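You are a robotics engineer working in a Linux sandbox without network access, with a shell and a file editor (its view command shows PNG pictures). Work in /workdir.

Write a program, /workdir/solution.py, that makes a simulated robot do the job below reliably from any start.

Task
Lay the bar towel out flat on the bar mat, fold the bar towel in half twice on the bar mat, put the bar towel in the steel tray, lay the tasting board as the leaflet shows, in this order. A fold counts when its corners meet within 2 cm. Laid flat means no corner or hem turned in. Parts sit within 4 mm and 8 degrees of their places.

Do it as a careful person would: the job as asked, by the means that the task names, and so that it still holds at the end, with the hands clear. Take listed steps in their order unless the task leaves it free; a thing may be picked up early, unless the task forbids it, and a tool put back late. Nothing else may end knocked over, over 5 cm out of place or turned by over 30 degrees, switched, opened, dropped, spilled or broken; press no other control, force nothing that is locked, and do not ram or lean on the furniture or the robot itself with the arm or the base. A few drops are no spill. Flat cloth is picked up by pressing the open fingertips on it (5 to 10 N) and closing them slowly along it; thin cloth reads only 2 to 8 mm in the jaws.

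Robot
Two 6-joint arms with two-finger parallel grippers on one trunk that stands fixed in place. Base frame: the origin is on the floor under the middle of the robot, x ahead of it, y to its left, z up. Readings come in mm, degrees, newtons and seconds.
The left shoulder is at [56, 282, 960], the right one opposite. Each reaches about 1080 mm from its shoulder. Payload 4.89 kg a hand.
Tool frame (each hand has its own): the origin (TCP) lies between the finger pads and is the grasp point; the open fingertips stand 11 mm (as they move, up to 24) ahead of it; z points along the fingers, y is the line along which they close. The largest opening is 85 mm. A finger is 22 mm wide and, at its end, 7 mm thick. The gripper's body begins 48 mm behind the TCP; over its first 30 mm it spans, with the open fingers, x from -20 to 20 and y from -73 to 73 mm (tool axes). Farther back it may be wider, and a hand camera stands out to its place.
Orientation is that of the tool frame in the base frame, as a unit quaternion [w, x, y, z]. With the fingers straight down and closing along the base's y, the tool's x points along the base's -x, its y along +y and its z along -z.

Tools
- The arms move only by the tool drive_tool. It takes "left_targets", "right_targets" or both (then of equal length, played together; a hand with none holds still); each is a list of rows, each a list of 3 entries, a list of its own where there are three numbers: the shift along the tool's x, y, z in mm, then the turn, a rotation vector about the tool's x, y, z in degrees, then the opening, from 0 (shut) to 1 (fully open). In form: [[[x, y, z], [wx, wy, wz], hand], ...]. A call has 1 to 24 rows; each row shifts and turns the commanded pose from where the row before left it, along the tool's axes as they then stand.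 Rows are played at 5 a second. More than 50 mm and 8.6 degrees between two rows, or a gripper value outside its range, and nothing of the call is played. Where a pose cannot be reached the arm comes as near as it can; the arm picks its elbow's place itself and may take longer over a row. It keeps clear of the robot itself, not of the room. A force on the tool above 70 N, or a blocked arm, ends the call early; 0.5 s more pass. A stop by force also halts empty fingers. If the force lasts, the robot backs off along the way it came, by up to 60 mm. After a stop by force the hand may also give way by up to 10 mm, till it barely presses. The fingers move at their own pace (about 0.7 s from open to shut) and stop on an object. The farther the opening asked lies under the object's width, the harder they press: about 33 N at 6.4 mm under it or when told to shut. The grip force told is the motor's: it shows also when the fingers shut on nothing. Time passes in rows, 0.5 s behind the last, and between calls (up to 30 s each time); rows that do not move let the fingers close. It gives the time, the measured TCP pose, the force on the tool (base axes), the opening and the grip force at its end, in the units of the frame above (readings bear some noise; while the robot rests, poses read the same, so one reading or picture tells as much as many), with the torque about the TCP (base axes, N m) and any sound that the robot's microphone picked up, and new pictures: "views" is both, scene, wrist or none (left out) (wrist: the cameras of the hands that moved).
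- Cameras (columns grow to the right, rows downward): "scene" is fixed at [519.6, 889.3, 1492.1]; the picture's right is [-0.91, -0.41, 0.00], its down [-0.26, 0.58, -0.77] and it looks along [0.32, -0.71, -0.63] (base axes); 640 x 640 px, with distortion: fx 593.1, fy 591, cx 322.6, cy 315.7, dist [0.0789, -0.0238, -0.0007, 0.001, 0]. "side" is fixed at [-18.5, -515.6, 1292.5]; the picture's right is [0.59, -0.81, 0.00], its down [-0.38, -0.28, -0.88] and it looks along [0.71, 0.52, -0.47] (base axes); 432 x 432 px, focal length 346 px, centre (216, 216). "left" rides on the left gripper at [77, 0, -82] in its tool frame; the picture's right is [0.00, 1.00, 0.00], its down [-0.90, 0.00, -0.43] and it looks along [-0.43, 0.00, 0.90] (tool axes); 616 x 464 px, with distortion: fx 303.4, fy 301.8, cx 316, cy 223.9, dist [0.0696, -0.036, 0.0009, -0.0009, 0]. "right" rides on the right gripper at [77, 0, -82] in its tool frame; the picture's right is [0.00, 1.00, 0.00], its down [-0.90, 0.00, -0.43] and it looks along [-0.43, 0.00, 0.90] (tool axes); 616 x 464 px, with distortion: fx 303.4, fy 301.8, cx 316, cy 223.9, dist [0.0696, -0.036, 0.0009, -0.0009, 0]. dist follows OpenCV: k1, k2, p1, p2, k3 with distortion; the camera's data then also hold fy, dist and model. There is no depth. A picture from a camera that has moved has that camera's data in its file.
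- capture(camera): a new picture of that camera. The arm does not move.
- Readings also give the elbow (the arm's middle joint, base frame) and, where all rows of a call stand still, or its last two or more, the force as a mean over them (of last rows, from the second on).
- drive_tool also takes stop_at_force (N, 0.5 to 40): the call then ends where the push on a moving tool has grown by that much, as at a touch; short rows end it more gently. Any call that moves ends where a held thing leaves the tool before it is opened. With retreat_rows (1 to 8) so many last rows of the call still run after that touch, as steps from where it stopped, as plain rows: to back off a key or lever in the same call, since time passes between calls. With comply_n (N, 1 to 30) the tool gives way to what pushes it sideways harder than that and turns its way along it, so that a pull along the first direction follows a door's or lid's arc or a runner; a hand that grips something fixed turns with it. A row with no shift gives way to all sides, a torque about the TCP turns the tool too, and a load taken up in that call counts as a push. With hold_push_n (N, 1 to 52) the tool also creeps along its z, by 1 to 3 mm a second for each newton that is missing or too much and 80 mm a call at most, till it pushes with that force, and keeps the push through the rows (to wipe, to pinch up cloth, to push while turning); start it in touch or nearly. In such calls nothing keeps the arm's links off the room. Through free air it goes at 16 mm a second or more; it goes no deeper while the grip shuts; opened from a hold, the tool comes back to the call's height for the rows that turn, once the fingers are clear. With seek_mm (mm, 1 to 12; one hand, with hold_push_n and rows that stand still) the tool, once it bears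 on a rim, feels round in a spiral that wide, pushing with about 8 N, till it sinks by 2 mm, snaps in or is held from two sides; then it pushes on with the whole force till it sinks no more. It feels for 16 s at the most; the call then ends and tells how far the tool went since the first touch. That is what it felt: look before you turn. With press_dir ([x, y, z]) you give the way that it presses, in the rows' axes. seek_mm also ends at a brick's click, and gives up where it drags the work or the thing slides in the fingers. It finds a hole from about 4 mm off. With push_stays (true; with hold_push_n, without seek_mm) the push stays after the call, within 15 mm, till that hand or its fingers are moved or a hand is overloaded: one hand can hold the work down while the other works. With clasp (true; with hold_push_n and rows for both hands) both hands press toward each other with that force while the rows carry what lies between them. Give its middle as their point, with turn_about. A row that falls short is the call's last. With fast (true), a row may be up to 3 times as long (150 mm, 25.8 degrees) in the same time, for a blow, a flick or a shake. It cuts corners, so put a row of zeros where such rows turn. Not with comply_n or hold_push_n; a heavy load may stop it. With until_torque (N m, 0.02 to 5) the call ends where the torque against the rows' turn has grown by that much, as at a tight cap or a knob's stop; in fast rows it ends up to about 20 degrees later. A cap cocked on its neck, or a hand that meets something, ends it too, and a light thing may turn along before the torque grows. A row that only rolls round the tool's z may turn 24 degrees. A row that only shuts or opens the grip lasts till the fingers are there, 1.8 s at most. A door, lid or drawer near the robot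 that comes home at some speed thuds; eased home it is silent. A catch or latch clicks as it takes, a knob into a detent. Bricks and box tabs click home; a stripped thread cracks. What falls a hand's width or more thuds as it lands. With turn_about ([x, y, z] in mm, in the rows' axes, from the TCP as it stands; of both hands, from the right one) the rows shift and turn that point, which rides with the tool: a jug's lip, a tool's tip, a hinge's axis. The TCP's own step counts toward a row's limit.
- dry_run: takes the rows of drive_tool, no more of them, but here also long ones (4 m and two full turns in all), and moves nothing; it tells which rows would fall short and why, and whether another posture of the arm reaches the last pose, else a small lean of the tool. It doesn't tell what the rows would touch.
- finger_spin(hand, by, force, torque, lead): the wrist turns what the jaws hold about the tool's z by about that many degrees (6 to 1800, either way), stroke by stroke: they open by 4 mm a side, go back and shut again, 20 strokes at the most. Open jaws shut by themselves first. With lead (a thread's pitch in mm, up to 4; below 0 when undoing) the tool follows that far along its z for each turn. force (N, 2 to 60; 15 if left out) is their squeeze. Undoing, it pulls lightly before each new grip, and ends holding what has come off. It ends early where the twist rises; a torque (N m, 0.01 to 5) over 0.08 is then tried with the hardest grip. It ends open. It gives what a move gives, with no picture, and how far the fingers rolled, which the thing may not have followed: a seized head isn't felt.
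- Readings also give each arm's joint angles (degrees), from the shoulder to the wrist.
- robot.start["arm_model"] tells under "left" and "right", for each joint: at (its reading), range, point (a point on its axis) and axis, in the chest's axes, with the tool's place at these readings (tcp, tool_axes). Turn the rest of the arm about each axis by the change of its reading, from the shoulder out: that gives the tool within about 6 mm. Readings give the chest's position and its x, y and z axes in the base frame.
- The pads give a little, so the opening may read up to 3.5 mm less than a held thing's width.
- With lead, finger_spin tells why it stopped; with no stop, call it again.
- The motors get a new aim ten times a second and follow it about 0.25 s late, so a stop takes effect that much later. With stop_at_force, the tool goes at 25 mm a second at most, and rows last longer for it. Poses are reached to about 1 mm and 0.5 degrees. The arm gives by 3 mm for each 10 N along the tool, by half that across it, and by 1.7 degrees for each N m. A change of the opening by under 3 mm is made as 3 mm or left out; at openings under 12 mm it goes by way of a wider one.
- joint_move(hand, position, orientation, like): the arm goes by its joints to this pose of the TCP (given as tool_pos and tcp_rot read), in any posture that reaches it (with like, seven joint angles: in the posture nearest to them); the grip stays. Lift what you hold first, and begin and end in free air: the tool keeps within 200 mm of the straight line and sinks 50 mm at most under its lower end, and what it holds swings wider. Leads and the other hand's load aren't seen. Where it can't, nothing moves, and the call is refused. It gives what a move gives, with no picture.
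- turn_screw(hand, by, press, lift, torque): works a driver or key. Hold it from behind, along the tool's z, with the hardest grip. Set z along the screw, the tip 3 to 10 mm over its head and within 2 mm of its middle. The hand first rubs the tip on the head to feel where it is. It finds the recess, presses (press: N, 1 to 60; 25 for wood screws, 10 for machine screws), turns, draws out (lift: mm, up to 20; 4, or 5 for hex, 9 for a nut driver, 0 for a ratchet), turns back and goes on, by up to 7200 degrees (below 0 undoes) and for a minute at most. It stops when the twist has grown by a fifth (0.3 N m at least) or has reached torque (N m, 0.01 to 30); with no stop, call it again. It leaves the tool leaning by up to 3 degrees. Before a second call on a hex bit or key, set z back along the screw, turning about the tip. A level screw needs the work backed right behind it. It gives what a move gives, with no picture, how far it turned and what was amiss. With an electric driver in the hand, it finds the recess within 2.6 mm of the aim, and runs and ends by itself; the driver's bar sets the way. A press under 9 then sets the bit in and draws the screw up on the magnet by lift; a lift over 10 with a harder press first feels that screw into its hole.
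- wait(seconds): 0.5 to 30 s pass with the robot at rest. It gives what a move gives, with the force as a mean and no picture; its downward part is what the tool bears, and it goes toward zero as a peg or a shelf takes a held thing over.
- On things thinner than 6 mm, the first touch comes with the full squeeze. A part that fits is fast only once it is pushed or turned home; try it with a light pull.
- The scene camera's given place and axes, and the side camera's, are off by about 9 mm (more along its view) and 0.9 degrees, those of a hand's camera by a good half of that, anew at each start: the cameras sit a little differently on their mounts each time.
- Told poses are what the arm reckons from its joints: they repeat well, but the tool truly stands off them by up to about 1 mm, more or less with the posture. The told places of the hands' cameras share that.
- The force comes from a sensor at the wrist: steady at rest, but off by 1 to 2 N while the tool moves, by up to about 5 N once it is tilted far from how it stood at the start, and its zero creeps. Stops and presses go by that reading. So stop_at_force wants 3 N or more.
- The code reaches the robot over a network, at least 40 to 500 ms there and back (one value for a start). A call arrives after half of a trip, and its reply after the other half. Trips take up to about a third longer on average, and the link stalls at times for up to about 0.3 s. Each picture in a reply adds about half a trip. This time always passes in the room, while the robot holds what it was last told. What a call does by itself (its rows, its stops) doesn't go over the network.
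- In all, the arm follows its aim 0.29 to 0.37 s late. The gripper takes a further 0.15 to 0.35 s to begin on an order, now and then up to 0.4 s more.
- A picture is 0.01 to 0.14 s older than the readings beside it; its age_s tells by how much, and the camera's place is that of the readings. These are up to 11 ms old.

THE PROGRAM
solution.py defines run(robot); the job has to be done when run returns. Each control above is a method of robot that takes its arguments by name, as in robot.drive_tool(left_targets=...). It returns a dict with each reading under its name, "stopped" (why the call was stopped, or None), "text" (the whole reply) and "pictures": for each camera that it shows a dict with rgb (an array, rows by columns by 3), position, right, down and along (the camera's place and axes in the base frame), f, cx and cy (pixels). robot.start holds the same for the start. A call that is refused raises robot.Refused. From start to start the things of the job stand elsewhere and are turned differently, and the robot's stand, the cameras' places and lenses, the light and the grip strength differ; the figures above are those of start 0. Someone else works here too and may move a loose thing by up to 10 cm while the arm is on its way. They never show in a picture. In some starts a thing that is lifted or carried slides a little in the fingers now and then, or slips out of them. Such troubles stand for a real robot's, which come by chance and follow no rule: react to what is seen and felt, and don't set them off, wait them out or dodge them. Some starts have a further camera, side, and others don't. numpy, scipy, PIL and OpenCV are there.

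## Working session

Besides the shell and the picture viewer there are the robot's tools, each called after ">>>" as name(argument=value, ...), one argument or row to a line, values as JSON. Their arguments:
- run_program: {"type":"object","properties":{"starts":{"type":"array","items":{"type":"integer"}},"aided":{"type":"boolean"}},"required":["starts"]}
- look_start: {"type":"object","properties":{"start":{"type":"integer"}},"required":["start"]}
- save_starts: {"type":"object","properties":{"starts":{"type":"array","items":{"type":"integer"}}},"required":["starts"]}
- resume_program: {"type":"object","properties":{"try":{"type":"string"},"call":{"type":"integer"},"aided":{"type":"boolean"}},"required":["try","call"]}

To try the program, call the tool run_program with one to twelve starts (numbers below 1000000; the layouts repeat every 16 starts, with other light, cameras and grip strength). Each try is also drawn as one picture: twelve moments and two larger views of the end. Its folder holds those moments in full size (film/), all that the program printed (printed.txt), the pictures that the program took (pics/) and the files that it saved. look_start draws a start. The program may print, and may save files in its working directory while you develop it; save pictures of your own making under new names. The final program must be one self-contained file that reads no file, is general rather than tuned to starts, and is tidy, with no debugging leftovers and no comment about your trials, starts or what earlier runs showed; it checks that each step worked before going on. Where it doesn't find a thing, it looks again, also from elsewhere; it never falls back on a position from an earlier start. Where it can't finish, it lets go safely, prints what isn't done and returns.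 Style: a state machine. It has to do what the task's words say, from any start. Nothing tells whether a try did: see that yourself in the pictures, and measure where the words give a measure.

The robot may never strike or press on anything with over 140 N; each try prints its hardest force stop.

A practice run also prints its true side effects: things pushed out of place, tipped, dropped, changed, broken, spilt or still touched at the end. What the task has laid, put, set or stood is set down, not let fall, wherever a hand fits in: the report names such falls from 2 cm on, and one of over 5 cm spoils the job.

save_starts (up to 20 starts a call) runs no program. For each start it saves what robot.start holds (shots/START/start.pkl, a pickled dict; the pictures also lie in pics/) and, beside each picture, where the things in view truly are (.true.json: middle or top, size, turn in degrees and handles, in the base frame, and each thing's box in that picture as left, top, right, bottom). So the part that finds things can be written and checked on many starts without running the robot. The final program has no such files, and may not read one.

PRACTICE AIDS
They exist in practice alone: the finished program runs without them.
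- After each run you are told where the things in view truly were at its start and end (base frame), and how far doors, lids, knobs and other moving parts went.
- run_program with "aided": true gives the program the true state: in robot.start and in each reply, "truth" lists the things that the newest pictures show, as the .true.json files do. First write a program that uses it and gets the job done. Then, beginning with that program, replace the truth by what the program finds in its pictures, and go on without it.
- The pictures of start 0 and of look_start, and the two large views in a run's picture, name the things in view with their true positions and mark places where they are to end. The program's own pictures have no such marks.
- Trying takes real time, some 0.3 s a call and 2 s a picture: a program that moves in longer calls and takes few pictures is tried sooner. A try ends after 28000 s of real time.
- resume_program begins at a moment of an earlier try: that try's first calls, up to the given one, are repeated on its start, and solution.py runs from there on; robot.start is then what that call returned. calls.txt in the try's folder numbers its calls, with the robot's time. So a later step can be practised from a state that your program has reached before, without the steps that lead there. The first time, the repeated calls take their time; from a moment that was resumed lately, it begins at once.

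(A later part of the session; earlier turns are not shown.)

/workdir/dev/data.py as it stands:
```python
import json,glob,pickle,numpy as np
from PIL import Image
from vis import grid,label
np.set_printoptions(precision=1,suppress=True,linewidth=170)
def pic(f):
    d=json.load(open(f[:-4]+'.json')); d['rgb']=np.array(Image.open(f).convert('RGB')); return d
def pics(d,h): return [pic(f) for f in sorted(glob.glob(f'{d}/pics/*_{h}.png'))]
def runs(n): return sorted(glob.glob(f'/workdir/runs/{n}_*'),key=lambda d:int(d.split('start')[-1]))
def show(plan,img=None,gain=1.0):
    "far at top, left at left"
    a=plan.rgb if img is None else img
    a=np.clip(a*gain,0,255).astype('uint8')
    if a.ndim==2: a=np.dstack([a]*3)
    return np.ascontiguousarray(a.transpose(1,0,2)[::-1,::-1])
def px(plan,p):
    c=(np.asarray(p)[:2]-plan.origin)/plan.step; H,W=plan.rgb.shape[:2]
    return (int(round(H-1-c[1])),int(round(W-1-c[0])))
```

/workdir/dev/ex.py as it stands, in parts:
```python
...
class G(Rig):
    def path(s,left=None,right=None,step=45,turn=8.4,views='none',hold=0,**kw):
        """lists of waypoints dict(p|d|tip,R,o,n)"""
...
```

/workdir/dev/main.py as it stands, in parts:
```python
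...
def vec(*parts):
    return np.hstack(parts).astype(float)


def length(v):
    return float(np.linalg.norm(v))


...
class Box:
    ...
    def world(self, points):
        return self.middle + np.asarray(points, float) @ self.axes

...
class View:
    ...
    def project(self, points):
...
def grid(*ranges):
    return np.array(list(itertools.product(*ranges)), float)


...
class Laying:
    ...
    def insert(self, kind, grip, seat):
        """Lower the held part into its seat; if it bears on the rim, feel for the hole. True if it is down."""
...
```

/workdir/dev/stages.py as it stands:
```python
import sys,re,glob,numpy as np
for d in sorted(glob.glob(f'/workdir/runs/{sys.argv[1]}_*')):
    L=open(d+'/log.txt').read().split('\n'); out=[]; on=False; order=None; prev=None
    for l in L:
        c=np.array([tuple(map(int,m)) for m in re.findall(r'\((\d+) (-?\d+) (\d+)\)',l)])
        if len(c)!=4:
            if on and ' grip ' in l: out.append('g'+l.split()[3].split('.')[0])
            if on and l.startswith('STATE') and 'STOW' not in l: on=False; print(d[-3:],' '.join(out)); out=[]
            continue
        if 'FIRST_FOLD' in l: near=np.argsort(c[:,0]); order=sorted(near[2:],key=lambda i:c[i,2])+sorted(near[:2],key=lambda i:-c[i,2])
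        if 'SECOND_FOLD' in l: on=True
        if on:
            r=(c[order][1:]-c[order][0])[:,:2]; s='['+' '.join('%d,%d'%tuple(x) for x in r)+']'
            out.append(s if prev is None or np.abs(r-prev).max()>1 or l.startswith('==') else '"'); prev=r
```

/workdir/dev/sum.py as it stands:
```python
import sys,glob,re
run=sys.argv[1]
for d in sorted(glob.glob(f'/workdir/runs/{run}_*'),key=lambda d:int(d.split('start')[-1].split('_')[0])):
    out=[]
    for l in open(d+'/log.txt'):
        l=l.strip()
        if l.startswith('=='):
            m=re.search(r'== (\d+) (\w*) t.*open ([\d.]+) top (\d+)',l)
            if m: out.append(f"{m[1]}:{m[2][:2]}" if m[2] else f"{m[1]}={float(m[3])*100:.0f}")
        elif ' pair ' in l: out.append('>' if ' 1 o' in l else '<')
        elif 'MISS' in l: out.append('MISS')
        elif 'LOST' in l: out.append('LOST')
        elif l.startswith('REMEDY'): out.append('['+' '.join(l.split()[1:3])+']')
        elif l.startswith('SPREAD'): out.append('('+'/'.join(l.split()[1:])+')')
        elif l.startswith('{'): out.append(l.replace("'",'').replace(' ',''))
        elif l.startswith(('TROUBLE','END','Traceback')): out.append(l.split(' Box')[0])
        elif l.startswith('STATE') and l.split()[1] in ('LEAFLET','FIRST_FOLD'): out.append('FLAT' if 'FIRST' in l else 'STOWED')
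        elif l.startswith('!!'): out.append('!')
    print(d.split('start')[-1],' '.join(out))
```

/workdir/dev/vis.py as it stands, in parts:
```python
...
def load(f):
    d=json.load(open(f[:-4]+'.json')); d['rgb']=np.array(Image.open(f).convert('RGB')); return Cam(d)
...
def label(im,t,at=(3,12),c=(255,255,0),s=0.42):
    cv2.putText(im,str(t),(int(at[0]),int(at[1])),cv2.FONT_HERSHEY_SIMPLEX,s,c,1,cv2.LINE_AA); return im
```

>>> run_program(
  starts=[132,133,134,135,136,137,138,139,140,141,142,143],
  aided=true,
)

```text
start 132: the program ran to its end; ended at 454 s after 146 calls; force stops 0; side effects: none; picture: runs/058_start132/film.png
truly, at the start (base frame, mm): bar towel middle [945.0, -341.0, 761.0], its own corners [[885.0, -362.0, 741.0], [950.0, -431.0, 759.0], [985.0, -422.0, 744.0], [872.0, -274.0, 741.0]], 20% lying open; bar mat top [800.0, -10.0, 744.0], turned -90.0 degrees; towel tray top [725.0, -375.0, 744.0], turned -90.0 degrees; yellow taster glass middle [920.0, 331.0, 776.0], turned -107.0 degrees; yellow name block middle [828.0, 399.0, 756.0], turned -109.0 degrees; red taster glass middle [842.0, 567.0, 776.0], turned -74.0 degrees; red name block middle [860.0, 258.0, 756.0], turned -106.0 degrees; black taster glass middle [928.0, 248.0, 776.0], turned -95.0 degrees; black name block middle [842.0, 496.0, 756.0], turned -120.0 degrees; blue taster glass middle [892.0, 417.0, 776.0], turned -96.0 degrees; blue name block middle [795.0, 243.0, 756.0], turned -109.0 degrees; steel tray middle [725.0, -375.0, 751.0], turned -90.0 degrees; tasting board middle [705.0, 370.0, 755.0], turned -90.0 degrees
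truly, at the end (base frame, mm): bar towel middle [732.0, -376.0, 748.0], its own corners [[787.0, -295.0, 753.0], [800.0, -307.0, 745.0], [809.0, -309.0, 745.0], [788.0, -314.0, 749.0]], 27% lying open; bar mat top [800.0, -10.0, 744.0], turned -90.0 degrees; towel tray top [724.0, -375.0, 744.0], turned -90.0 degrees; yellow taster glass middle [920.0, 331.0, 776.0], turned -107.0 degrees; yellow name block middle [828.0, 399.0, 756.0], turned -109.0 degrees; red taster glass middle [842.0, 567.0, 776.0], turned -74.0 degrees; red name block middle [860.0, 258.0, 756.0], turned -106.0 degrees; black taster glass middle [928.0, 248.0, 776.0], turned -95.0 degrees; black name block middle [842.0, 496.0, 756.0], turned -120.0 degrees; blue taster glass middle [892.0, 417.0, 776.0], turned -96.0 degrees; blue name block middle [795.0, 243.0, 756.0], turned -109.0 degrees; steel tray middle [724.0, -375.0, 751.0], turned -90.0 degrees; tasting board middle [705.0, 370.0, 755.0], turned -90.0 degrees

start 133: the program ran to its end; ended at 660 s after 198 calls; force stops 0; side effects: none; picture: runs/058_start133/film.png
truly, at the start (base frame, mm): bar towel middle [945.0, -341.0, 761.0], its own corners [[885.0, -362.0, 741.0], [950.0, -431.0, 759.0], [985.0, -422.0, 744.0], [872.0, -274.0, 741.0]], 20% lying open; bar mat top [800.0, -10.0, 744.0], turned -90.0 degrees; towel tray top [725.0, -375.0, 744.0], turned -90.0 degrees; yellow taster glass middle [938.0, 353.0, 776.0], turned -81.0 degrees; yellow name block middle [875.0, 358.0, 756.0], turned -107.0 degrees; red taster glass middle [959.0, 512.0, 776.0], turned -91.0 degrees; red name block middle [800.0, 259.0, 756.0], turned -108.0 degrees; black taster glass middle [905.0, 234.0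, 776.0], turned -62.0 degrees; black name block middle [796.0, 512.0, 756.0], turned -62.0 degrees; blue taster glass middle [920.0, 436.0, 776.0], turned -113.0 degrees; blue name block middle [805.0, 371.0, 756.0], turned -108.0 degrees; steel tray middle [725.0, -375.0, 751.0], turned -90.0 degrees
truly, at the end (base frame, mm): bar towel middle [724.0, -372.0, 748.0], its own corners [[785.0, -294.0, 751.0], [777.0, -290.0, 745.0], [781.0, -289.0, 746.0], [787.0, -294.0, 746.0]], 26% lying open; bar mat top [800.0, -10.0, 744.0], turned -90.0 degrees; towel tray top [723.0, -375.0, 744.0], turned -90.0 degrees; yellow taster glass middle [938.0, 353.0, 776.0], turned -81.0 degrees; yellow name block middle [875.0, 358.0, 756.0], turned -107.0 degrees; red taster glass middle [959.0, 512.0, 776.0], turned -91.0 degrees; red name block middle [800.0, 259.0, 756.0], turned -108.0 degrees; black taster glass middle [905.0, 234.0, 776.0], turned -62.0 degrees; black name block middle [796.0, 512.0, 756.0], turned -62.0 degrees; blue taster glass middle [920.0, 436.0, 776.0], turned -113.0 degrees; blue name block middle [805.0, 371.0, 756.0], turned -108.0 degrees; steel tray middle [723.0, -375.0, 751.0], turned -90.0 degrees; tasting board middle [705.0, 370.0, 755.0], turned -90.0 degrees

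start 134: the program ran to its end; ended at 739 s after 223 calls; force stops 0; side effects: none; picture: runs/058_start134/film.png
truly, at the start (base frame, mm): bar towel middle [945.0, -341.0, 761.0], its own corners [[885.0, -362.0, 741.0], [950.0, -431.0, 759.0], [985.0, -422.0, 744.0], [872.0, -274.0, 741.0]], 20% lying open; bar mat top [800.0, -10.0, 744.0], turned -90.0 degrees; towel tray top [725.0, -375.0, 744.0], turned -90.0 degrees; yellow taster glass middle [934.0, 344.0, 776.0], turned -85.0 degrees; yellow name block middle [861.0, 363.0, 756.0], turned -108.0 degrees; red taster glass middle [905.0, 523.0, 776.0], turned -56.0 degrees; red name block middle [848.0, 233.0, 756.0], turned -87.0 degrees; black taster glass middle [923.0, 246.0, 776.0], turned -122.0 degrees; black name block middle [822.0, 529.0, 756.0], turned -113.0 degrees; blue taster glass middle [883.0, 443.0, 776.0], turned -100.0 degrees; blue name block middle [808.0, 378.0, 756.0], turned -90.0 degrees; steel tray middle [725.0, -375.0, 751.0], turned -90.0 degrees
truly, at the end (base frame, mm): bar towel middle [730.0, -375.0, 748.0], its own corners [[795.0, -304.0, 745.0], [786.0, -295.0, 750.0], [807.0, -307.0, 754.0], [804.0, -308.0, 748.0]], 27% lying open; bar mat top [800.0, -10.0, 744.0], turned -90.0 degrees; towel tray top [725.0, -375.0, 744.0], turned -90.0 degrees; yellow taster glass middle [934.0, 344.0, 776.0], turned -85.0 degrees; yellow name block middle [861.0, 363.0, 756.0], turned -108.0 degrees; red taster glass middle [905.0, 523.0, 776.0], turned -56.0 degrees; red name block middle [848.0, 233.0, 756.0], turned -87.0 degrees; black taster glass middle [923.0, 246.0, 776.0], turned -122.0 degrees; black name block middle [822.0, 529.0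, 756.0], turned -113.0 degrees; blue taster glass middle [883.0, 443.0, 776.0], turned -100.0 degrees; blue name block middle [808.0, 378.0, 756.0], turned -90.0 degrees

start 135: the program ran to its end; ended at 639 s after 197 calls; force stops 0; side effects: none; picture: runs/058_start135/film.png
truly, at the start (base frame, mm): bar towel middle [945.0, -341.0, 761.0], its own corners [[885.0, -362.0, 741.0], [950.0, -431.0, 759.0], [985.0, -422.0, 744.0], [872.0, -274.0, 741.0]], 20% lying open; bar mat top [800.0, -10.0, 744.0], turned -90.0 degrees; towel tray top [725.0, -375.0, 744.0], turned -90.0 degrees; yellow taster glass middle [915.0, 321.0, 776.0], turned -89.0 degrees; yellow name block middle [801.0, 424.0, 756.0], turned -74.0 degrees; red taster glass middle [868.0, 527.0, 776.0], turned -96.0 degrees; red name block middle [838.0, 231.0, 756.0], turned -115.0 degrees; black taster glass middle [898.0, 225.0, 776.0], turned -99.0 degrees; black name block middle [796.0, 486.0, 756.0], turned -89.0 degrees; blue taster glass middle [878.0, 392.0, 776.0], turned -120.0 degrees; blue name block middle [837.0, 306.0, 756.0], turned -76.0 degrees; steel tray middle [725.0, -375.0, 751.0], turned -90.0 degrees
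truly, at the end (base frame, mm): bar towel middle [752.0, -119.0, 763.0], its own corners [[815.0, -182.0, 757.0], [746.0, -18.0, 767.0], [818.0, -17.0, 780.0], [780.0, -156.0, 752.0]], 24% lying open; bar mat top [800.0, -10.0, 744.0], turned -90.0 degrees; towel tray top [725.0, -375.0, 744.0], turned -90.0 degrees; yellow taster glass middle [915.0, 321.0, 776.0], turned -89.0 degrees; yellow name block middle [801.0, 424.0, 756.0], turned -74.0 degrees; red taster glass middle [868.0, 527.0, 776.0], turned -96.0 degrees; red name block middle [838.0, 231.0, 756.0], turned -115.0 degrees; black taster glass middle [898.0, 225.0, 776.0], turned -99.0 degrees; black name block middle [796.0, 486.0, 756.0], turned -89.0 degrees; blue taster glass middle [878.0, 392.0, 776.0], turned -120.0 degrees; blue name block middle [837.0, 306.0, 756.0], turned -76.0 degrees

start 136: the program ran to its end; ended at 570 s after 175 calls; force stops 0; side effects: none; picture: runs/058_start136/film.png
truly, at the start (base frame, mm): bar towel middle [945.0, -341.0, 761.0], its own corners [[885.0, -362.0, 741.0], [950.0, -431.0, 759.0], [985.0, -422.0, 744.0], [872.0, -274.0, 741.0]], 20% lying open; bar mat top [800.0, -10.0, 744.0], turned -90.0 degrees; towel tray top [725.0, -375.0, 744.0], turned -90.0 degrees; yellow taster glass middle [902.0, 334.0, 776.0], turned -111.0 degrees; yellow name block middle [793.0, 395.0, 756.0], turned -84.0 degrees; red taster glass middle [935.0, 518.0, 776.0], turned -68.0 degrees; red name block middle [787.0, 236.0, 756.0], turned -101.0 degrees; black taster glass middle [944.0, 226.0, 776.0], turned -124.0 degrees; black name block middle [898.0, 432.0, 756.0], turned -110.0 degrees; blue taster glass middle [967.0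, 418.0, 776.0], turned -104.0 degrees; blue name block middle [838.0, 288.0, 756.0], turned -87.0 degrees; tasting board middle [705.0, 370.0, 755.0], turned -90.0 degrees; steel tray middle [725.0, -375.0, 751.0], turned -90.0 degrees
truly, at the end (base frame, mm): bar towel middle [710.0, -14.0, 748.0], its own corners [[833.0, 150.0, 745.0], [631.0, 128.0, 762.0], [651.0, -172.0, 746.0], [817.0, -184.0, 745.0]], 79% lying open; bar mat top [800.0, -10.0, 744.0], turned -90.0 degrees; towel tray top [725.0, -375.0, 744.0], turned -90.0 degrees; yellow taster glass middle [902.0, 334.0, 776.0], turned -111.0 degrees; yellow name block middle [793.0, 395.0, 756.0], turned -84.0 degrees; red taster glass middle [935.0, 518.0, 776.0], turned -68.0 degrees; red name block middle [787.0, 236.0, 756.0], turned -101.0 degrees; black taster glass middle [944.0, 226.0, 776.0], turned -124.0 degrees; black name block middle [898.0, 432.0, 756.0], turned -110.0 degrees; blue taster glass middle [967.0, 418.0, 776.0], turned -104.0 degrees; blue name block middle [838.0, 288.0, 756.0], turned -87.0 degrees

start 137: the program ran to its end; ended at 525 s after 162 calls; force stops 0; side effects: none; picture: runs/058_start137/film.png
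truly, at the start (base frame, mm): bar towel middle [945.0, -341.0, 761.0], its own corners [[885.0, -362.0, 741.0], [950.0, -431.0, 759.0], [985.0, -422.0, 744.0], [872.0, -274.0, 741.0]], 20% lying open; bar mat top [800.0, -10.0, 744.0], turned -90.0 degrees; towel tray top [725.0, -375.0, 744.0], turned -90.0 degrees; yellow taster glass middle [965.0, 345.0, 776.0], turned -90.0 degrees; yellow name block middle [889.0, 340.0, 756.0], turned -70.0 degrees; red taster glass middle [944.0, 523.0, 776.0], turned -81.0 degrees; red name block middle [803.0, 252.0, 756.0], turned -75.0 degrees; black taster glass middle [879.0, 237.0, 776.0], turned -52.0 degrees; black name block middle [890.0, 406.0, 756.0], turned -126.0 degrees; blue taster glass middle [970.0, 414.0, 776.0], turned -100.0 degrees; blue name block middle [818.0, 314.0, 756.0], turned -124.0 degrees; steel tray middle [725.0, -375.0, 751.0], turned -90.0 degrees
truly, at the end (base frame, mm): bar towel middle [793.0, -119.0, 758.0], its own corners [[901.0, -205.0, 745.0], [856.0, -136.0, 745.0], [735.0, -154.0, 745.0], [826.0, -117.0, 762.0]], 22% lying open; bar mat top [800.0, -10.0, 744.0], turned -90.0 degrees; towel tray top [725.0, -375.0, 744.0], turned -90.0 degrees; yellow taster glass middle [965.0, 345.0, 776.0], turned -90.0 degrees; yellow name block middle [889.0, 340.0, 756.0], turned -70.0 degrees; red taster glass middle [944.0, 523.0, 776.0], turned -81.0 degrees; red name block middle [803.0, 252.0, 756.0], turned -75.0 degrees; black taster glass middle [879.0, 237.0, 776.0], turned -52.0 degrees; black name block middle [890.0, 406.0, 756.0], turned -126.0 degrees; blue taster glass middle [970.0, 414.0, 776.0], turned -100.0 degrees; blue name block middle [818.0, 314.0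, 756.0], turned -124.0 degrees

start 138: the program ran to its end; ended at 535 s after 174 calls; force stops 0; side effects: none; picture: runs/058_start138/film.png
truly, at the start (base frame, mm): bar towel middle [945.0, -341.0, 761.0], its own corners [[885.0, -362.0, 741.0], [950.0, -431.0, 759.0], [985.0, -422.0, 744.0], [872.0, -274.0, 741.0]], 20% lying open; bar mat top [800.0, -10.0, 744.0], turned -90.0 degrees; towel tray top [725.0, -375.0, 744.0], turned -90.0 degrees; yellow taster glass middle [900.0, 346.0, 776.0], turned -101.0 degrees; yellow name block middle [801.0, 421.0, 756.0], turned -84.0 degrees; red taster glass middle [908.0, 506.0, 776.0], turned -63.0 degrees; red name block middle [789.0, 228.0, 756.0], turned -92.0 degrees; black taster glass middle [902.0, 275.0, 776.0], turned -85.0 degrees; black name block middle [835.0, 509.0, 756.0], turned -66.0 degrees; blue taster glass middle [881.0, 413.0, 776.0], turned -88.0 degrees; blue name block middle [801.0, 350.0, 756.0], turned -64.0 degrees; tasting board middle [705.0, 370.0, 755.0], turned -90.0 degrees; steel tray middle [725.0, -375.0, 751.0], turned -90.0 degrees
truly, at the end (base frame, mm): bar towel middle [734.0, -377.0, 748.0], its own corners [[801.0, -298.0, 746.0], [801.0, -304.0, 754.0], [792.0, -296.0, 753.0], [792.0, -298.0, 745.0]], 28% lying open; bar mat top [800.0, -10.0, 744.0], turned -90.0 degrees; towel tray top [723.0, -375.0, 744.0], turned -90.0 degrees; yellow taster glass middle [900.0, 346.0, 776.0], turned -101.0 degrees; yellow name block middle [801.0, 421.0, 756.0], turned -84.0 degrees; red taster glass middle [908.0, 506.0, 776.0], turned -63.0 degrees; red name block middle [789.0, 228.0, 756.0], turned -92.0 degrees; black taster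 glass middle [902.0, 275.0, 776.0], turned -85.0 degrees; black name block middle [835.0, 509.0, 756.0], turned -66.0 degrees; blue taster glass middle [881.0, 413.0, 776.0], turned -88.0 degrees; blue name block middle [801.0, 350.0, 756.0], turned -64.0 degrees; steel tray middle [723.0, -375.0, 751.0], turned -90.0 degrees; tasting board middle [705.0, 370.0, 755.0], turned -90.0 degrees

start 139: the program ran to its end; ended at 341 s after 111 calls; force stops 0; side effects: none; picture: runs/058_start139/film.png
truly, at the start (base frame, mm): bar towel middle [945.0, -341.0, 761.0], its own corners [[885.0, -362.0, 741.0], [950.0, -431.0, 759.0], [985.0, -422.0, 744.0], [872.0, -274.0, 741.0]], 20% lying open; bar mat top [800.0, -10.0, 744.0], turned -90.0 degrees; towel tray top [725.0, -375.0, 744.0], turned -90.0 degrees; yellow taster glass middle [890.0, 323.0, 776.0], turned -86.0 degrees; yellow name block middle [952.0, 323.0, 756.0], turned -68.0 degrees; red taster glass middle [838.0, 567.0, 776.0], turned -100.0 degrees; red name block middle [809.0, 259.0, 756.0], turned -129.0 degrees; black taster glass middle [875.0, 251.0, 776.0], turned -87.0 degrees; black name block middle [826.0, 446.0, 756.0], turned -64.0 degrees; blue taster glass middle [918.0, 409.0, 776.0], turned -62.0 degrees; blue name block middle [930.0, 240.0, 756.0], turned -91.0 degrees; tasting board middle [705.0, 370.0, 755.0], turned -90.0 degrees; steel tray middle [725.0, -375.0, 751.0], turned -90.0 degrees
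truly, at the end (base frame, mm): bar towel middle [730.0, -374.0, 748.0], its own corners [[804.0, -301.0, 747.0], [793.0, -299.0, 748.0], [791.0, -298.0, 750.0], [800.0, -301.0, 745.0]], 27% lying open; bar mat top [800.0, -10.0, 744.0], turned -90.0 degrees; towel tray top [725.0, -375.0, 744.0], turned -90.0 degrees; yellow taster glass middle [890.0, 323.0, 776.0], turned -86.0 degrees; yellow name block middle [952.0, 323.0, 756.0], turned -68.0 degrees; red taster glass middle [838.0, 567.0, 776.0], turned -100.0 degrees; red name block middle [809.0, 259.0, 756.0], turned -129.0 degrees; black taster glass middle [875.0, 251.0, 776.0], turned -87.0 degrees; black name block middle [826.0, 446.0, 756.0], turned -64.0 degrees; blue taster glass middle [918.0, 409.0, 776.0], turned -62.0 degrees; blue name block middle [930.0, 240.0, 756.0], turned -91.0 degrees; steel tray middle [725.0, -375.0, 751.0], turned -90.0 degrees; tasting board middle [705.0, 370.0, 755.0], turned -90.0 degrees

start 140: the program ran to its end; ended at 584 s after 179 calls; force stops 0; side effects: none; picture: runs/058_start140/film.png
truly, at the start (base frame, mm): bar towel middle [945.0, -341.0, 761.0], its own corners [[885.0, -362.0, 741.0], [950.0, -431.0, 759.0], [985.0, -422.0, 744.0], [872.0, -274.0, 741.0]], 20% lying open; bar mat top [800.0, -10.0, 744.0], turned -90.0 degrees; towel tray top [725.0, -375.0, 744.0], turned -90.0 degrees; yellow taster glass middle [892.0, 340.0, 776.0], turned -98.0 degrees; yellow name block middle [812.0, 401.0, 756.0], turned -74.0 degrees; red taster glass middle [899.0, 512.0, 776.0], turned -95.0 degrees; red name block middle [799.0, 268.0, 756.0], turned -97.0 degrees; black taster glass middle [901.0, 228.0,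 776.0], turned -100.0 degrees; black name block middle [821.0, 512.0, 756.0], turned -83.0 degrees; blue taster glass middle [916.0, 428.0, 776.0], turned -101.0 degrees; blue name block middle [801.0, 337.0, 756.0], turned -89.0 degrees; tasting board middle [705.0, 370.0, 755.0], turned -90.0 degrees; steel tray middle [725.0, -375.0, 751.0], turned -90.0 degrees
truly, at the end (base frame, mm): bar towel middle [778.0, -8.0, 761.0], its own corners [[767.0, -117.0, 745.0], [766.0, -22.0, 750.0], [866.0, -52.0, 746.0], [787.0, 154.0, 762.0]], 29% lying open; bar mat top [800.0, -10.0, 744.0], turned -90.0 degrees; towel tray top [723.0, -379.0, 744.0], turned -89.0 degrees; yellow taster glass middle [892.0, 340.0, 776.0], turned -98.0 degrees; yellow name block middle [812.0, 401.0, 756.0], turned -74.0 degrees; red taster glass middle [899.0, 512.0, 776.0], turned -95.0 degrees; red name block middle [799.0, 268.0, 756.0], turned -97.0 degrees; black taster glass middle [901.0, 228.0, 776.0], turned -100.0 degrees; black name block middle [821.0, 512.0, 756.0], turned -83.0 degrees; blue taster glass middle [916.0, 428.0, 776.0], turned -101.0 degrees; blue name block middle [801.0, 337.0, 756.0], turned -89.0 degrees

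start 141: the program ran to its end; ended at 568 s after 173 calls; force stops 0; side effects: none; picture: runs/058_start141/film.png
truly, at the start (base frame, mm): bar towel middle [945.0, -341.0, 761.0], its own corners [[885.0, -362.0, 741.0], [950.0, -431.0, 759.0], [985.0, -422.0, 744.0], [872.0, -274.0, 741.0]], 20% lying open; bar mat top [800.0, -10.0, 744.0], turned -90.0 degrees; towel tray top [725.0, -375.0, 744.0], turned -90.0 degrees; yellow taster glass middle [900.0, 335.0, 776.0], turned -126.0 degrees; yellow name block middle [820.0, 411.0, 756.0], turned -96.0 degrees; red taster glass middle [930.0, 533.0, 776.0], turned -77.0 degrees; red name block middle [791.0, 242.0, 756.0], turned -110.0 degrees; black taster glass middle [901.0, 232.0, 776.0], turned -109.0 degrees; black name block middle [945.0, 445.0, 756.0], turned -102.0 degrees; blue taster glass middle [892.0, 411.0, 776.0], turned -95.0 degrees; blue name block middle [806.0, 337.0, 756.0], turned -87.0 degrees; steel tray middle [725.0, -375.0, 751.0], turned -90.0 degrees
truly, at the end (base frame, mm): bar towel middle [732.0, -367.0, 750.0], its own corners [[799.0, -289.0, 751.0], [793.0, -287.0, 750.0], [779.0, -284.0, 745.0], [783.0, -289.0, 750.0]], 26% lying open; bar mat top [800.0, -10.0, 744.0], turned -90.0 degrees; towel tray top [723.0, -375.0, 744.0], turned -90.0 degrees; yellow taster glass middle [900.0, 335.0, 776.0], turned -126.0 degrees; yellow name block middle [820.0, 411.0, 756.0], turned -96.0 degrees; red taster glass middle [930.0, 533.0, 776.0], turned -77.0 degrees; red name block middle [791.0, 242.0, 756.0], turned -110.0 degrees; black taster glass middle [901.0, 232.0, 776.0], turned -109.0 degrees; black name block middle [945.0,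 445.0, 756.0], turned -102.0 degrees; blue taster glass middle [892.0, 411.0, 776.0], turned -95.0 degrees; blue name block middle [806.0, 337.0, 756.0], turned -87.0 degrees; steel tray middle [723.0, -375.0, 751.0], turned -90.0 degrees; tasting board middle [705.0, 370.0, 755.0], turned -90.0 degrees

start 142: the program ran to its end; ended at 288 s after 106 calls; force stops 0; side effects: none; picture: runs/058_start142/film.png
truly, at the start (base frame, mm): bar towel middle [945.0, -341.0, 761.0], its own corners [[885.0, -362.0, 741.0], [950.0, -431.0, 759.0], [985.0, -422.0, 744.0], [872.0, -274.0, 741.0]], 20% lying open; bar mat top [800.0, -10.0, 744.0], turned -90.0 degrees; towel tray top [725.0, -375.0, 744.0], turned -90.0 degrees; yellow taster glass middle [914.0, 320.0, 776.0], turned -91.0 degrees; yellow name block middle [810.0, 396.0, 756.0], turned -79.0 degrees; red taster glass middle [912.0, 545.0, 776.0], turned -81.0 degrees; red name block middle [857.0, 290.0, 756.0], turned -104.0 degrees; black taster glass middle [921.0, 257.0, 776.0], turned -91.0 degrees; black name block middle [795.0, 516.0, 756.0], turned -79.0 degrees; blue taster glass middle [911.0, 400.0, 776.0], turned -94.0 degrees; blue name block middle [808.0, 289.0, 756.0], turned -110.0 degrees; tasting board middle [705.0, 370.0, 755.0], turned -90.0 degrees; steel tray middle [725.0, -375.0, 751.0], turned -90.0 degrees
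truly, at the end (base frame, mm): bar towel middle [726.0, -374.0, 748.0], its own corners [[800.0, -301.0, 746.0], [786.0, -295.0, 754.0], [782.0, -293.0, 754.0], [798.0, -304.0, 745.0]], 26% lying open; bar mat top [800.0, -10.0, 744.0], turned -90.0 degrees; towel tray top [724.0, -375.0, 744.0], turned -90.0 degrees; yellow taster glass middle [914.0, 320.0, 776.0], turned -91.0 degrees; yellow name block middle [810.0, 396.0, 756.0], turned -79.0 degrees; red taster glass middle [912.0, 545.0, 776.0], turned -81.0 degrees; red name block middle [857.0, 290.0, 756.0], turned -104.0 degrees; black taster glass middle [921.0, 257.0, 776.0], turned -91.0 degrees; black name block middle [795.0, 516.0, 756.0], turned -79.0 degrees; blue taster glass middle [911.0, 400.0, 776.0], turned -94.0 degrees; blue name block middle [808.0, 289.0, 756.0], turned -110.0 degrees; steel tray middle [724.0, -375.0, 751.0], turned -90.0 degrees; tasting board middle [705.0, 370.0, 755.0], turned -90.0 degrees

start 143: the program ran to its end; ended at 487 s after 159 calls; force stops 0; side effects: none; picture: runs/058_start143/film.png
truly, at the start (base frame, mm): bar towel middle [945.0, -341.0, 761.0], its own corners [[885.0, -362.0, 741.0], [950.0, -431.0, 759.0], [985.0, -422.0, 744.0], [872.0, -274.0, 741.0]], 20% lying open; bar mat top [800.0, -10.0, 744.0], turned -90.0 degrees; towel tray top [725.0, -375.0, 744.0], turned -90.0 degrees; yellow taster glass middle [975.0, 332.0, 776.0], turned -84.0 degrees; yellow name block middle [953.0, 400.0, 756.0], turned -77.0 degrees; red taster glass middle [845.0, 563.0, 776.0], turned -105.0 degrees; red name block middle [809.0, 262.0, 756.0], turned -86.0 degrees; black taster glass middle [932.0, 251.0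, 776.0], turned -113.0 degrees; black name block middle [798.0, 485.0, 756.0], turned -99.0 degrees; blue taster glass middle [881.0, 442.0, 776.0], turned -103.0 degrees; blue name block middle [873.0, 365.0, 756.0], turned -89.0 degrees; steel tray middle [725.0, -375.0, 751.0], turned -90.0 degrees
truly, at the end (base frame, mm): bar towel middle [731.0, -374.0, 749.0], its own corners [[799.0, -299.0, 745.0], [801.0, -301.0, 749.0], [794.0, -296.0, 750.0], [793.0, -297.0, 745.0]], 26% lying open; bar mat top [800.0, -10.0, 744.0], turned -90.0 degrees; towel tray top [722.0, -375.0, 744.0], turned -90.0 degrees; yellow taster glass middle [975.0, 332.0, 776.0], turned -84.0 degrees; yellow name block middle [953.0, 400.0, 756.0], turned -77.0 degrees; red taster glass middle [845.0, 563.0, 776.0], turned -105.0 degrees; red name block middle [809.0, 262.0, 756.0], turned -86.0 degrees; black taster glass middle [932.0, 251.0, 776.0], turned -113.0 degrees; black name block middle [798.0, 485.0, 756.0], turned -99.0 degrees; blue taster glass middle [881.0, 442.0, 776.0], turned -103.0 degrees; blue name block middle [873.0, 365.0, 756.0], turned -89.0 degrees; steel tray middle [722.0, -375.0, 751.0], turned -90.0 degrees; tasting board middle [705.0, 370.0, 755.0], turned -90.0 degrees
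```

```bash
cd /workdir; python3 dev/sum.py 058; python3 dev/stages.py 058
```

```text
132 0=20 1=32 > ! 2=59 < 3=73 > 4=61 < 5=67 > ! MISS 6=68 > 7=83 8=100 FLAT 9:FI (1) 10:SE (16/21) 11:ST (26/27) STOWED END 453.9 1059
133 0=20 1=37 < 2=47 > 3=72 < 4=66 > ! ! 5=88 < 6=81 > 7=85 < ! 8=88 9=88 > ! ! 10=91 11=100 < 12=86 13=100 FLAT 14:FI (7) ! 15:SE (13/14) 16:ST (11/11) STOWED END 659.8 1397
134 0=20 1=37 < 2=44 > 3=84 4=100 FLAT 5:FI (9) ! 6:SE (6/8) 7:ST (4/6) 8:ST (4/6) 9:ST (4/5) 10=25 > ! ! 11=51 > 12=47 < 13=67 > 14=85 15=100 FLAT 16:FI (3) 17:SE (15/16) 18:ST (24/25) 19:ST (24/25) 20=27 TROUBLE time END 739.1 1512
135 0=20 1=34 > 2=59 < 3=70 > 4=86 5=97 > 6=91 7=100 < 8=85 9=100 FLAT 10:FI (9) ! 11:SE (11/13) 12:ST (9/12) 13:ST (9/10) 14:ST (9/11) 15=24 > ! ! ! 16=23 17=24 TROUBLE time END 639.1 1278
136 0=20 1=31 < 2=51 > ! ! 3=71 > 4=60 < 5=83 > 6=79 < 7=77 > ! ! 8=85 9=95 < 10=85 11=96 > 12=89 13=92 < 14=85 15=96 > 16=83 < 17=79 < 18=79 TROUBLE time END 570.1 1291
137 0=20 1=34 > 2=49 < 3=76 > 4=89 5=99 FLAT 6:FI (5) 7:SE (7/10) 8:ST (34/34) 9:ST (34/34) 10=26 11=29 < 12=27 > ! ! 13=44 < LOST 14=22 TROUBLE time END 525.2 1203
138 0=20 1=32 < 2=44 > 3=55 < 4=81 < 5=82 6=93 > 7=83 8=100 FLAT 9:FI (4) ! 10:SE (6/9) 11:ST (8/10) 12:ST (8/10) 13:ST (12/14) STOWED END 535.0 1167
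139 0=20 1=32 > 2=74 3=75 < 4=85 5=100 FLAT 6:FI (6) 7:SE (10/11) ! 8:ST (13/14) STOWED END 341.4 719
140 0=20 1=38 < 2=47 > 3=83 4=99 < 5=91 6=94 < 7=88 8=97 > MISS 9=93 < 10=85 11=96 < 12=86 13=93 > 14=85 15=98 > 16=91 < 17=84 18=88 < 19=52 20=29 TROUBLE time END 583.5 1249
141 0=20 1=37 < 2=50 > 3=71 < 4=85 > 5=88 6=99 < 7=89 8=94 < 9=85 10=96 > 11=88 12=99 FLAT 13:FI (13) 14:SE (28/29) 15:ST (21/21) STOWED END 568.3 1259
142 0=20 1=37 > 2=82 3=84 < 4=84 5=100 FLAT 6:FI (5) ! 7:SE (7/12) 8:ST (20/21) STOWED END 288.0 581
143 0=20 1=35 < 2=41 > 3=56 < 4=65 > 5=90 6=100 > 7=92 8=100 FLAT 9:FI (5) 10:SE (9/9) 11:ST (8/9) 12:ST (9/10) STOWED END 486.8 1040
132 [11,-1 -3,-8 1,0] g16 g26 " g19 g19 g19 " [11,-1 -9,-8 2,4] g18 " [9,-2 -11,-7 -12,13] [9,-2 -12,-7 -13,12]
133 [4,-2 10,-7 9,-9] g20 g20 g20 " g16 g16 g16 [4,-1 11,-6 9,-7] [4,-1 11,-5 10,-5] g16 g20 " [4,1 10,-4 7,-4] [4,1 10,-4 8,-4]
134 [-1,-4 -1,-1 -4,-4] g31 [1,-3 1,0 -1,-3] [1,-3 1,0 -2,-3] g31 [1,-3 1,0 0,-3] [1,-3 1,0 -1,-3] g31 " [1,-3 2,0 -1,-3]
134 [13,-4 13,-1 0,4] g38 " g39 g38 g39 [13,-3 13,-1 -3,5] [13,-3 13,-1 -6,7] g27 " [9,-4 12,-3 -9,9] [9,-4 12,-3 -9,9] [9,-4 12,-3 -9,9]
135 [5,1 8,-4 6,-9] g17 g18 [5,1 9,-3 8,-7] [4,1 8,-3 6,-7] g17 g18 [4,1 9,-3 8,-6] [4,1 8,-3 5,-6] g16 g17 g17 [5,2 9,-2 8,-5] [4,2 9,-2 7,-5]
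137 [4,5 2,4 -3,5] g31 [4,5 2,4 0,5] g31 [1,9 -15,15 -18,16] [1,9 -12,15 -13,17] g24 " [-18,23 -23,24 -24,26] [-17,22 -21,23 -23,25] [-17,22 -21,23 -23,25]
138 [2,2 2,-1 -3,3] g25 " [2,2 1,-1 -6,3] g22 [2,2 2,0 -4,3] [2,2 2,0 -5,3] g30 " g20 [3,1 3,-2 -2,1] " g30 " [9,0 10,-6 1,2] [9,0 9,-6 0,2]
139 [4,-1 5,-8 5,-9] g11 g31 " g31 g31 g31 [4,-1 3,-5 0,-5] [4,-1 -4,-3 -6,-2] g32 " [4,0 -6,2 -7,3] [4,0 -7,2 -9,3]
141 [18,-8 26,-11 15,-5] g24 " g25 [19,-7 26,-9 11,-2] [18,-7 23,-5 6,0] g16 g2 g2 " [12,-3 18,-5 2,-7] [14,-3 20,-5 4,-5]
142 [5,0 1,0 -2,-1] g44 " g32 g32 g32 [5,0 -3,3 -7,4] [5,0 -8,7 -12,8] g44 " [2,3 -13,10 -16,12] [2,3 -12,9 -16,11]
143 [1,-5 5,-7 2,-2] g19 " [1,-5 5,-6 2,-1] g26 " g16 g25 [5,-5 9,-5 4,-1] [6,-5 8,-4 1,1] g26 " [5,-2 8,-4 0,2] [6,-2 8,-4 1,1]
```

```bash
cd /workdir; for s in 134 135 138 143 137 132 142 141 133 139; do echo "$s: $(awk '/STATE STOW/{f=1; printf " ||"} /STATE (FLATTEN|LEAF)/{f=0} f && / grip /{printf " %s,%s", $(NF-1),$NF} f && /!!/{printf " [%s]", substr($0,7,90)}' runs/058_start$s/log.txt)"; done; grep -h '!!' runs/058_*/log.txt | sed -E 's/^ *!! [0-9]+ //; s/[0-9.]+/N/g' | cut -c1-150 | sort | uniq -c | sort -rn | head
```

```text
134:  || 85.3,0.0 || 84.8,0.0 || 85.3,0.0 || 85.3,1.6 10.5,1.6 10.5,1.6 10.5,1.6 10.5,4.3
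135:  || 84.0,0.0 84.0,0.0 || 85.2,0.0 85.2,0.0 || 84.8,0.0 84.8,0.0 84.8,0.0
138:  || 84.4,0.0 || 85.3,0.0 || 85.3,1.7 6.3,1.7 6.3,4.0
143:  || 85.2,0.0 || 85.2,2.0 4.8,2.4 4.4,2.4 4.4,4.1
137:  || 85.0,0.7 5.2,0.7 4.9,4.5
132:  || 84.2,2.7 84.2,2.7 13.3,2.7 13.3,2.7 13.3,2.7 13.3,4.7
142:  || 82.8,2.4 12.0,2.4 12.0,2.4 12.0,2.4 12.0,3.2
141:  || 85.2,1.6 4.0,1.6 4.0,3.6 4.0,4.4 4.0,4.4
133:  || 85.1,10.4 85.1,10.4 85.1,10.4 5.9,10.4 5.9,10.4 5.9,10.4 5.9,5.2 5.9,4.9
139:  || [85 stopped in row 8 (right hand): the held thing left the tool; the commanded pose is now ] 82.8,2.8 82.8,2.5 12.7,2.5 12.7,2.5 12.7,2.5 12.7,3.7
     11 left hand out of reach, approached as far as the arm can: row N (row N: joint N at its end (N is at the shoulder); short by N mm and N degrees)
      8 stopped in row N (right hand): the held thing left the tool; the commanded pose is now the measured one
      3 left hand out of reach, approached as far as the arm can: row N (row N: joint N at its end (N is at the shoulder); short by N mm and N degrees) | righ
      2 stopped in row N (left hand): the held thing left the tool; the commanded pose is now the measured one
```

```bash
cd /workdir; cat > dev/closes.py <<'E'
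import sys; sys.path.insert(0,'/workdir/dev')
from data import *
import main,glob,pickle,cv2,numpy as np
from main import *
ims=[]
for f in sorted(glob.glob(f'/workdir/runs/{sys.argv[1]}_*/close_{sys.argv[2]}*.pkl')):
    views,box,truth,mat=pickle.load(open(f,'rb')); c=np.array(truth['own_corners'])
    if length(c[0,:2]-box.world(box.size/2))>60: continue
    for v in views[:1]:
        u=v.project(vec(c.mean(0))).astype(int); im=np.clip(v.rgb*1.4,0,255).astype(np.uint8)
        im=cv2.copyMakeBorder(im,100,100,100,100,0)[u[1]+100-60:u[1]+100+100,u[0]+100-50:u[0]+100+130]
        im=cv2.resize(im,None,fx=1.6,fy=1.6,interpolation=cv2.INTER_CUBIC)
        for q in c:
            p=((v.project(vec(q))-u+(50,60))*1.6).astype(int); cv2.circle(im,tuple(int(x) for x in p),2,(255,0,0),-1)
        ims.append(label(im,f.split('start')[1][:3]+' %d'%max(length(a-b) for a in c for b in c),(3,15)))
grid(ims,6)
E
python3 dev/closes.py 058 ''
```

```text
Traceback (most recent call last):
  File "/workdir/dev/closes.py", line 16, in <module>
    grid(ims,6)
    ~~~~^^^^^^^
  File "/workdir/dev/main.py", line 1267, in grid
    return np.array(list(itertools.product(*ranges)), float)
                         ~~~~~~~~~~~~~~~~~^^^^^^^^^
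TypeError: 'int' object is not iterable
```

View /workdir/view/m.png

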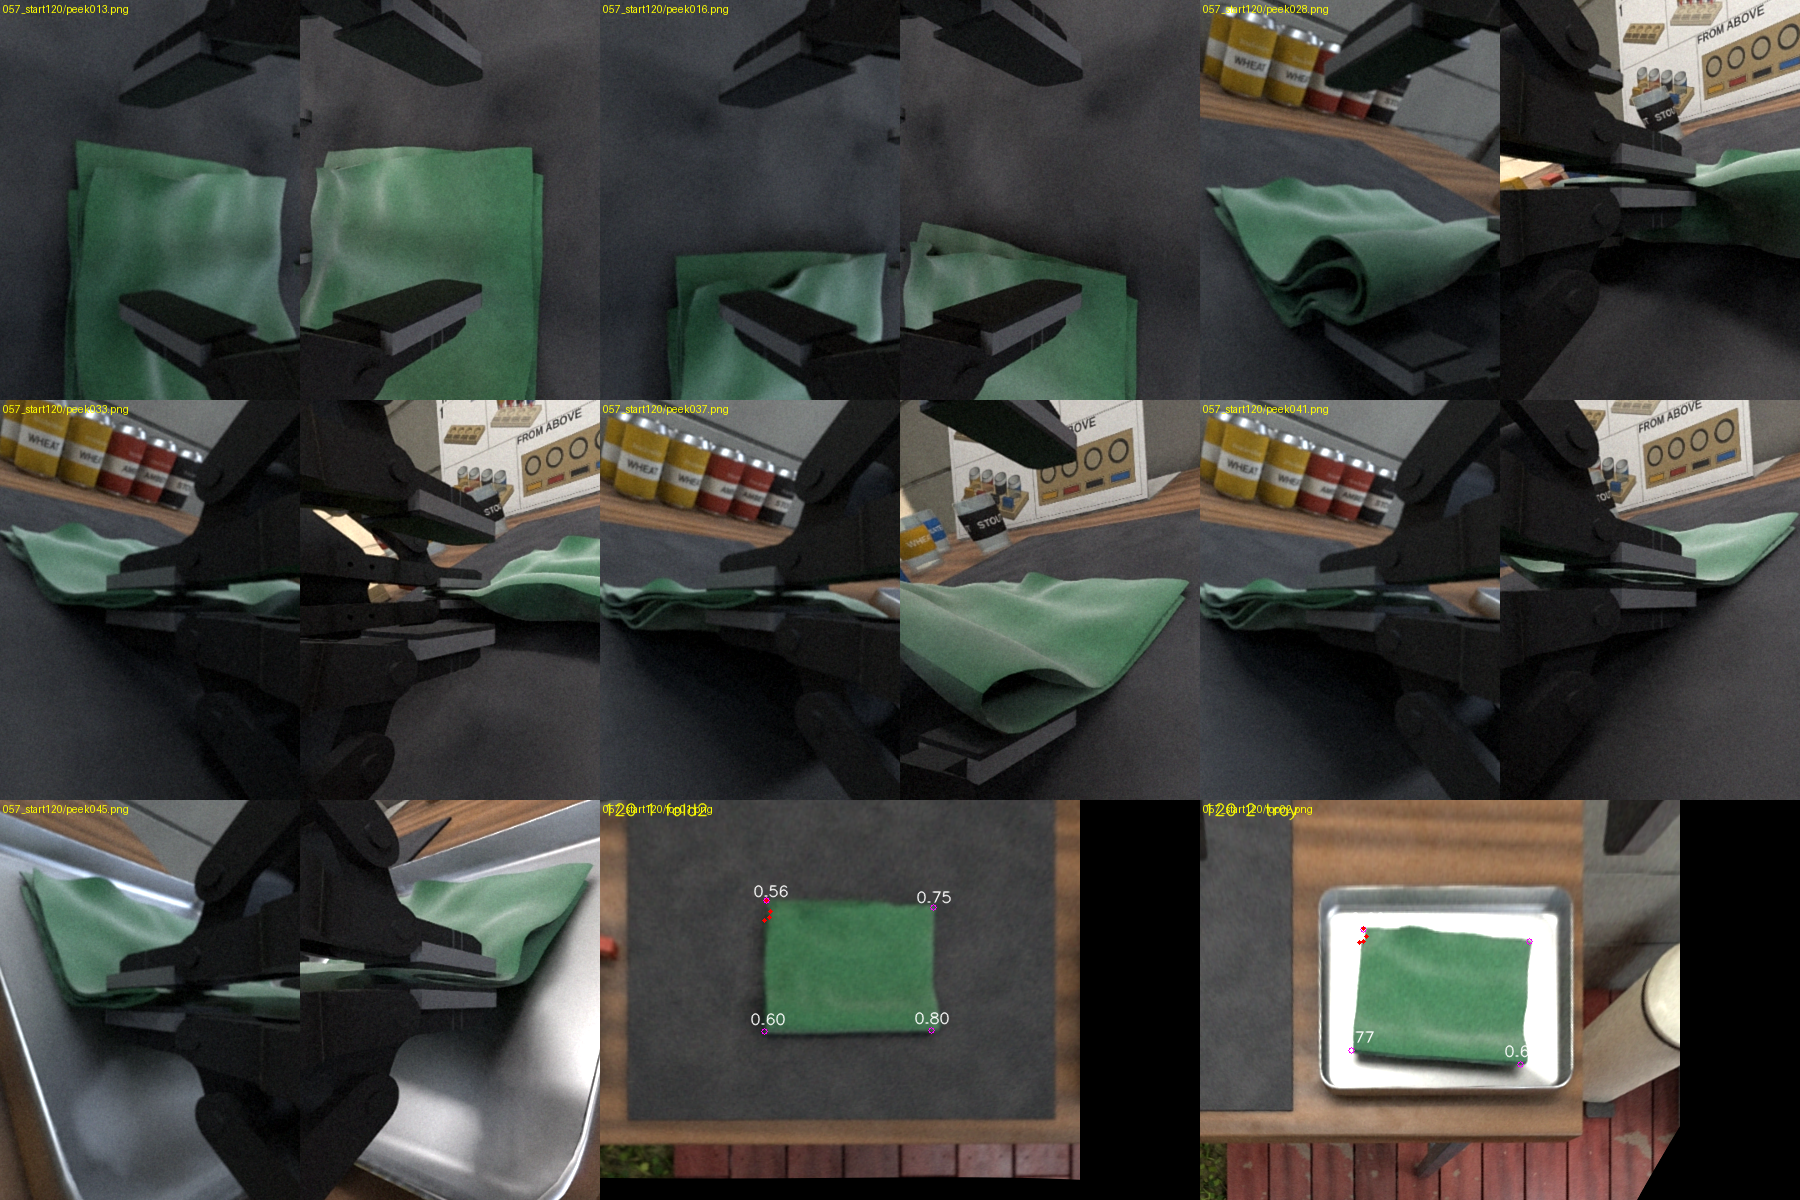

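```bash
cd /workdir; for d in runs/045_*; do echo "${d: -3}: $(awk '/STATE STOW/{f=1; printf " ||"} /STATE (FLATTEN|LEAF)/{f=0} f && / grip /{printf " %s,%s", $(NF-1),$NF}' $d/log.txt)"; done; sed -i 's/^grid(ims,6)/import data; data.grid(ims,6)/' dev/closes.py; python3 dev/closes.py 058 '' && echo ok
```

```text
120:  || 85.1,4.3 12.4,4.3 12.4,4.3 12.4,4.3 12.4,3.6
121:  || 85.1,6.4 4.8,4.4 4.8,4.4
122:  || 84.8,7.9 84.8,7.9 84.8,7.6 5.2,7.2 5.2,7.2 5.2,7.2 5.2,4.3
123:  || 84.9,6.5 84.9,5.9 84.9,5.9 13.3,4.3 13.3,4.3 13.3,4.3 13.3,6.8
124:  || 84.7,3.0 84.7,1.9 4.6,1.9 4.6,4.9
125:  || 85.2,12.4 85.2,12.4 85.2,12.4 7.1,12.4 5.3,12.4 4.7,4.0
126:  || 85.2,10.4 85.2,10.4 85.2,10.4 4.4,10.4 4.4,4.4
127:  || 85.1,7.8 85.1,7.0 85.1,5.9 4.4,4.1 4.4,4.4
128:  || 85.3,5.8 85.3,4.3 13.3,4.3 13.3,4.3 13.3,4.3 13.3,5.0
129: 
130:  || 85.1,4.5 8.3,4.5 7.0,4.5 6.7,4.5
131:  || 85.0,6.6 4.5,3.8 4.5,3.8
ok
```

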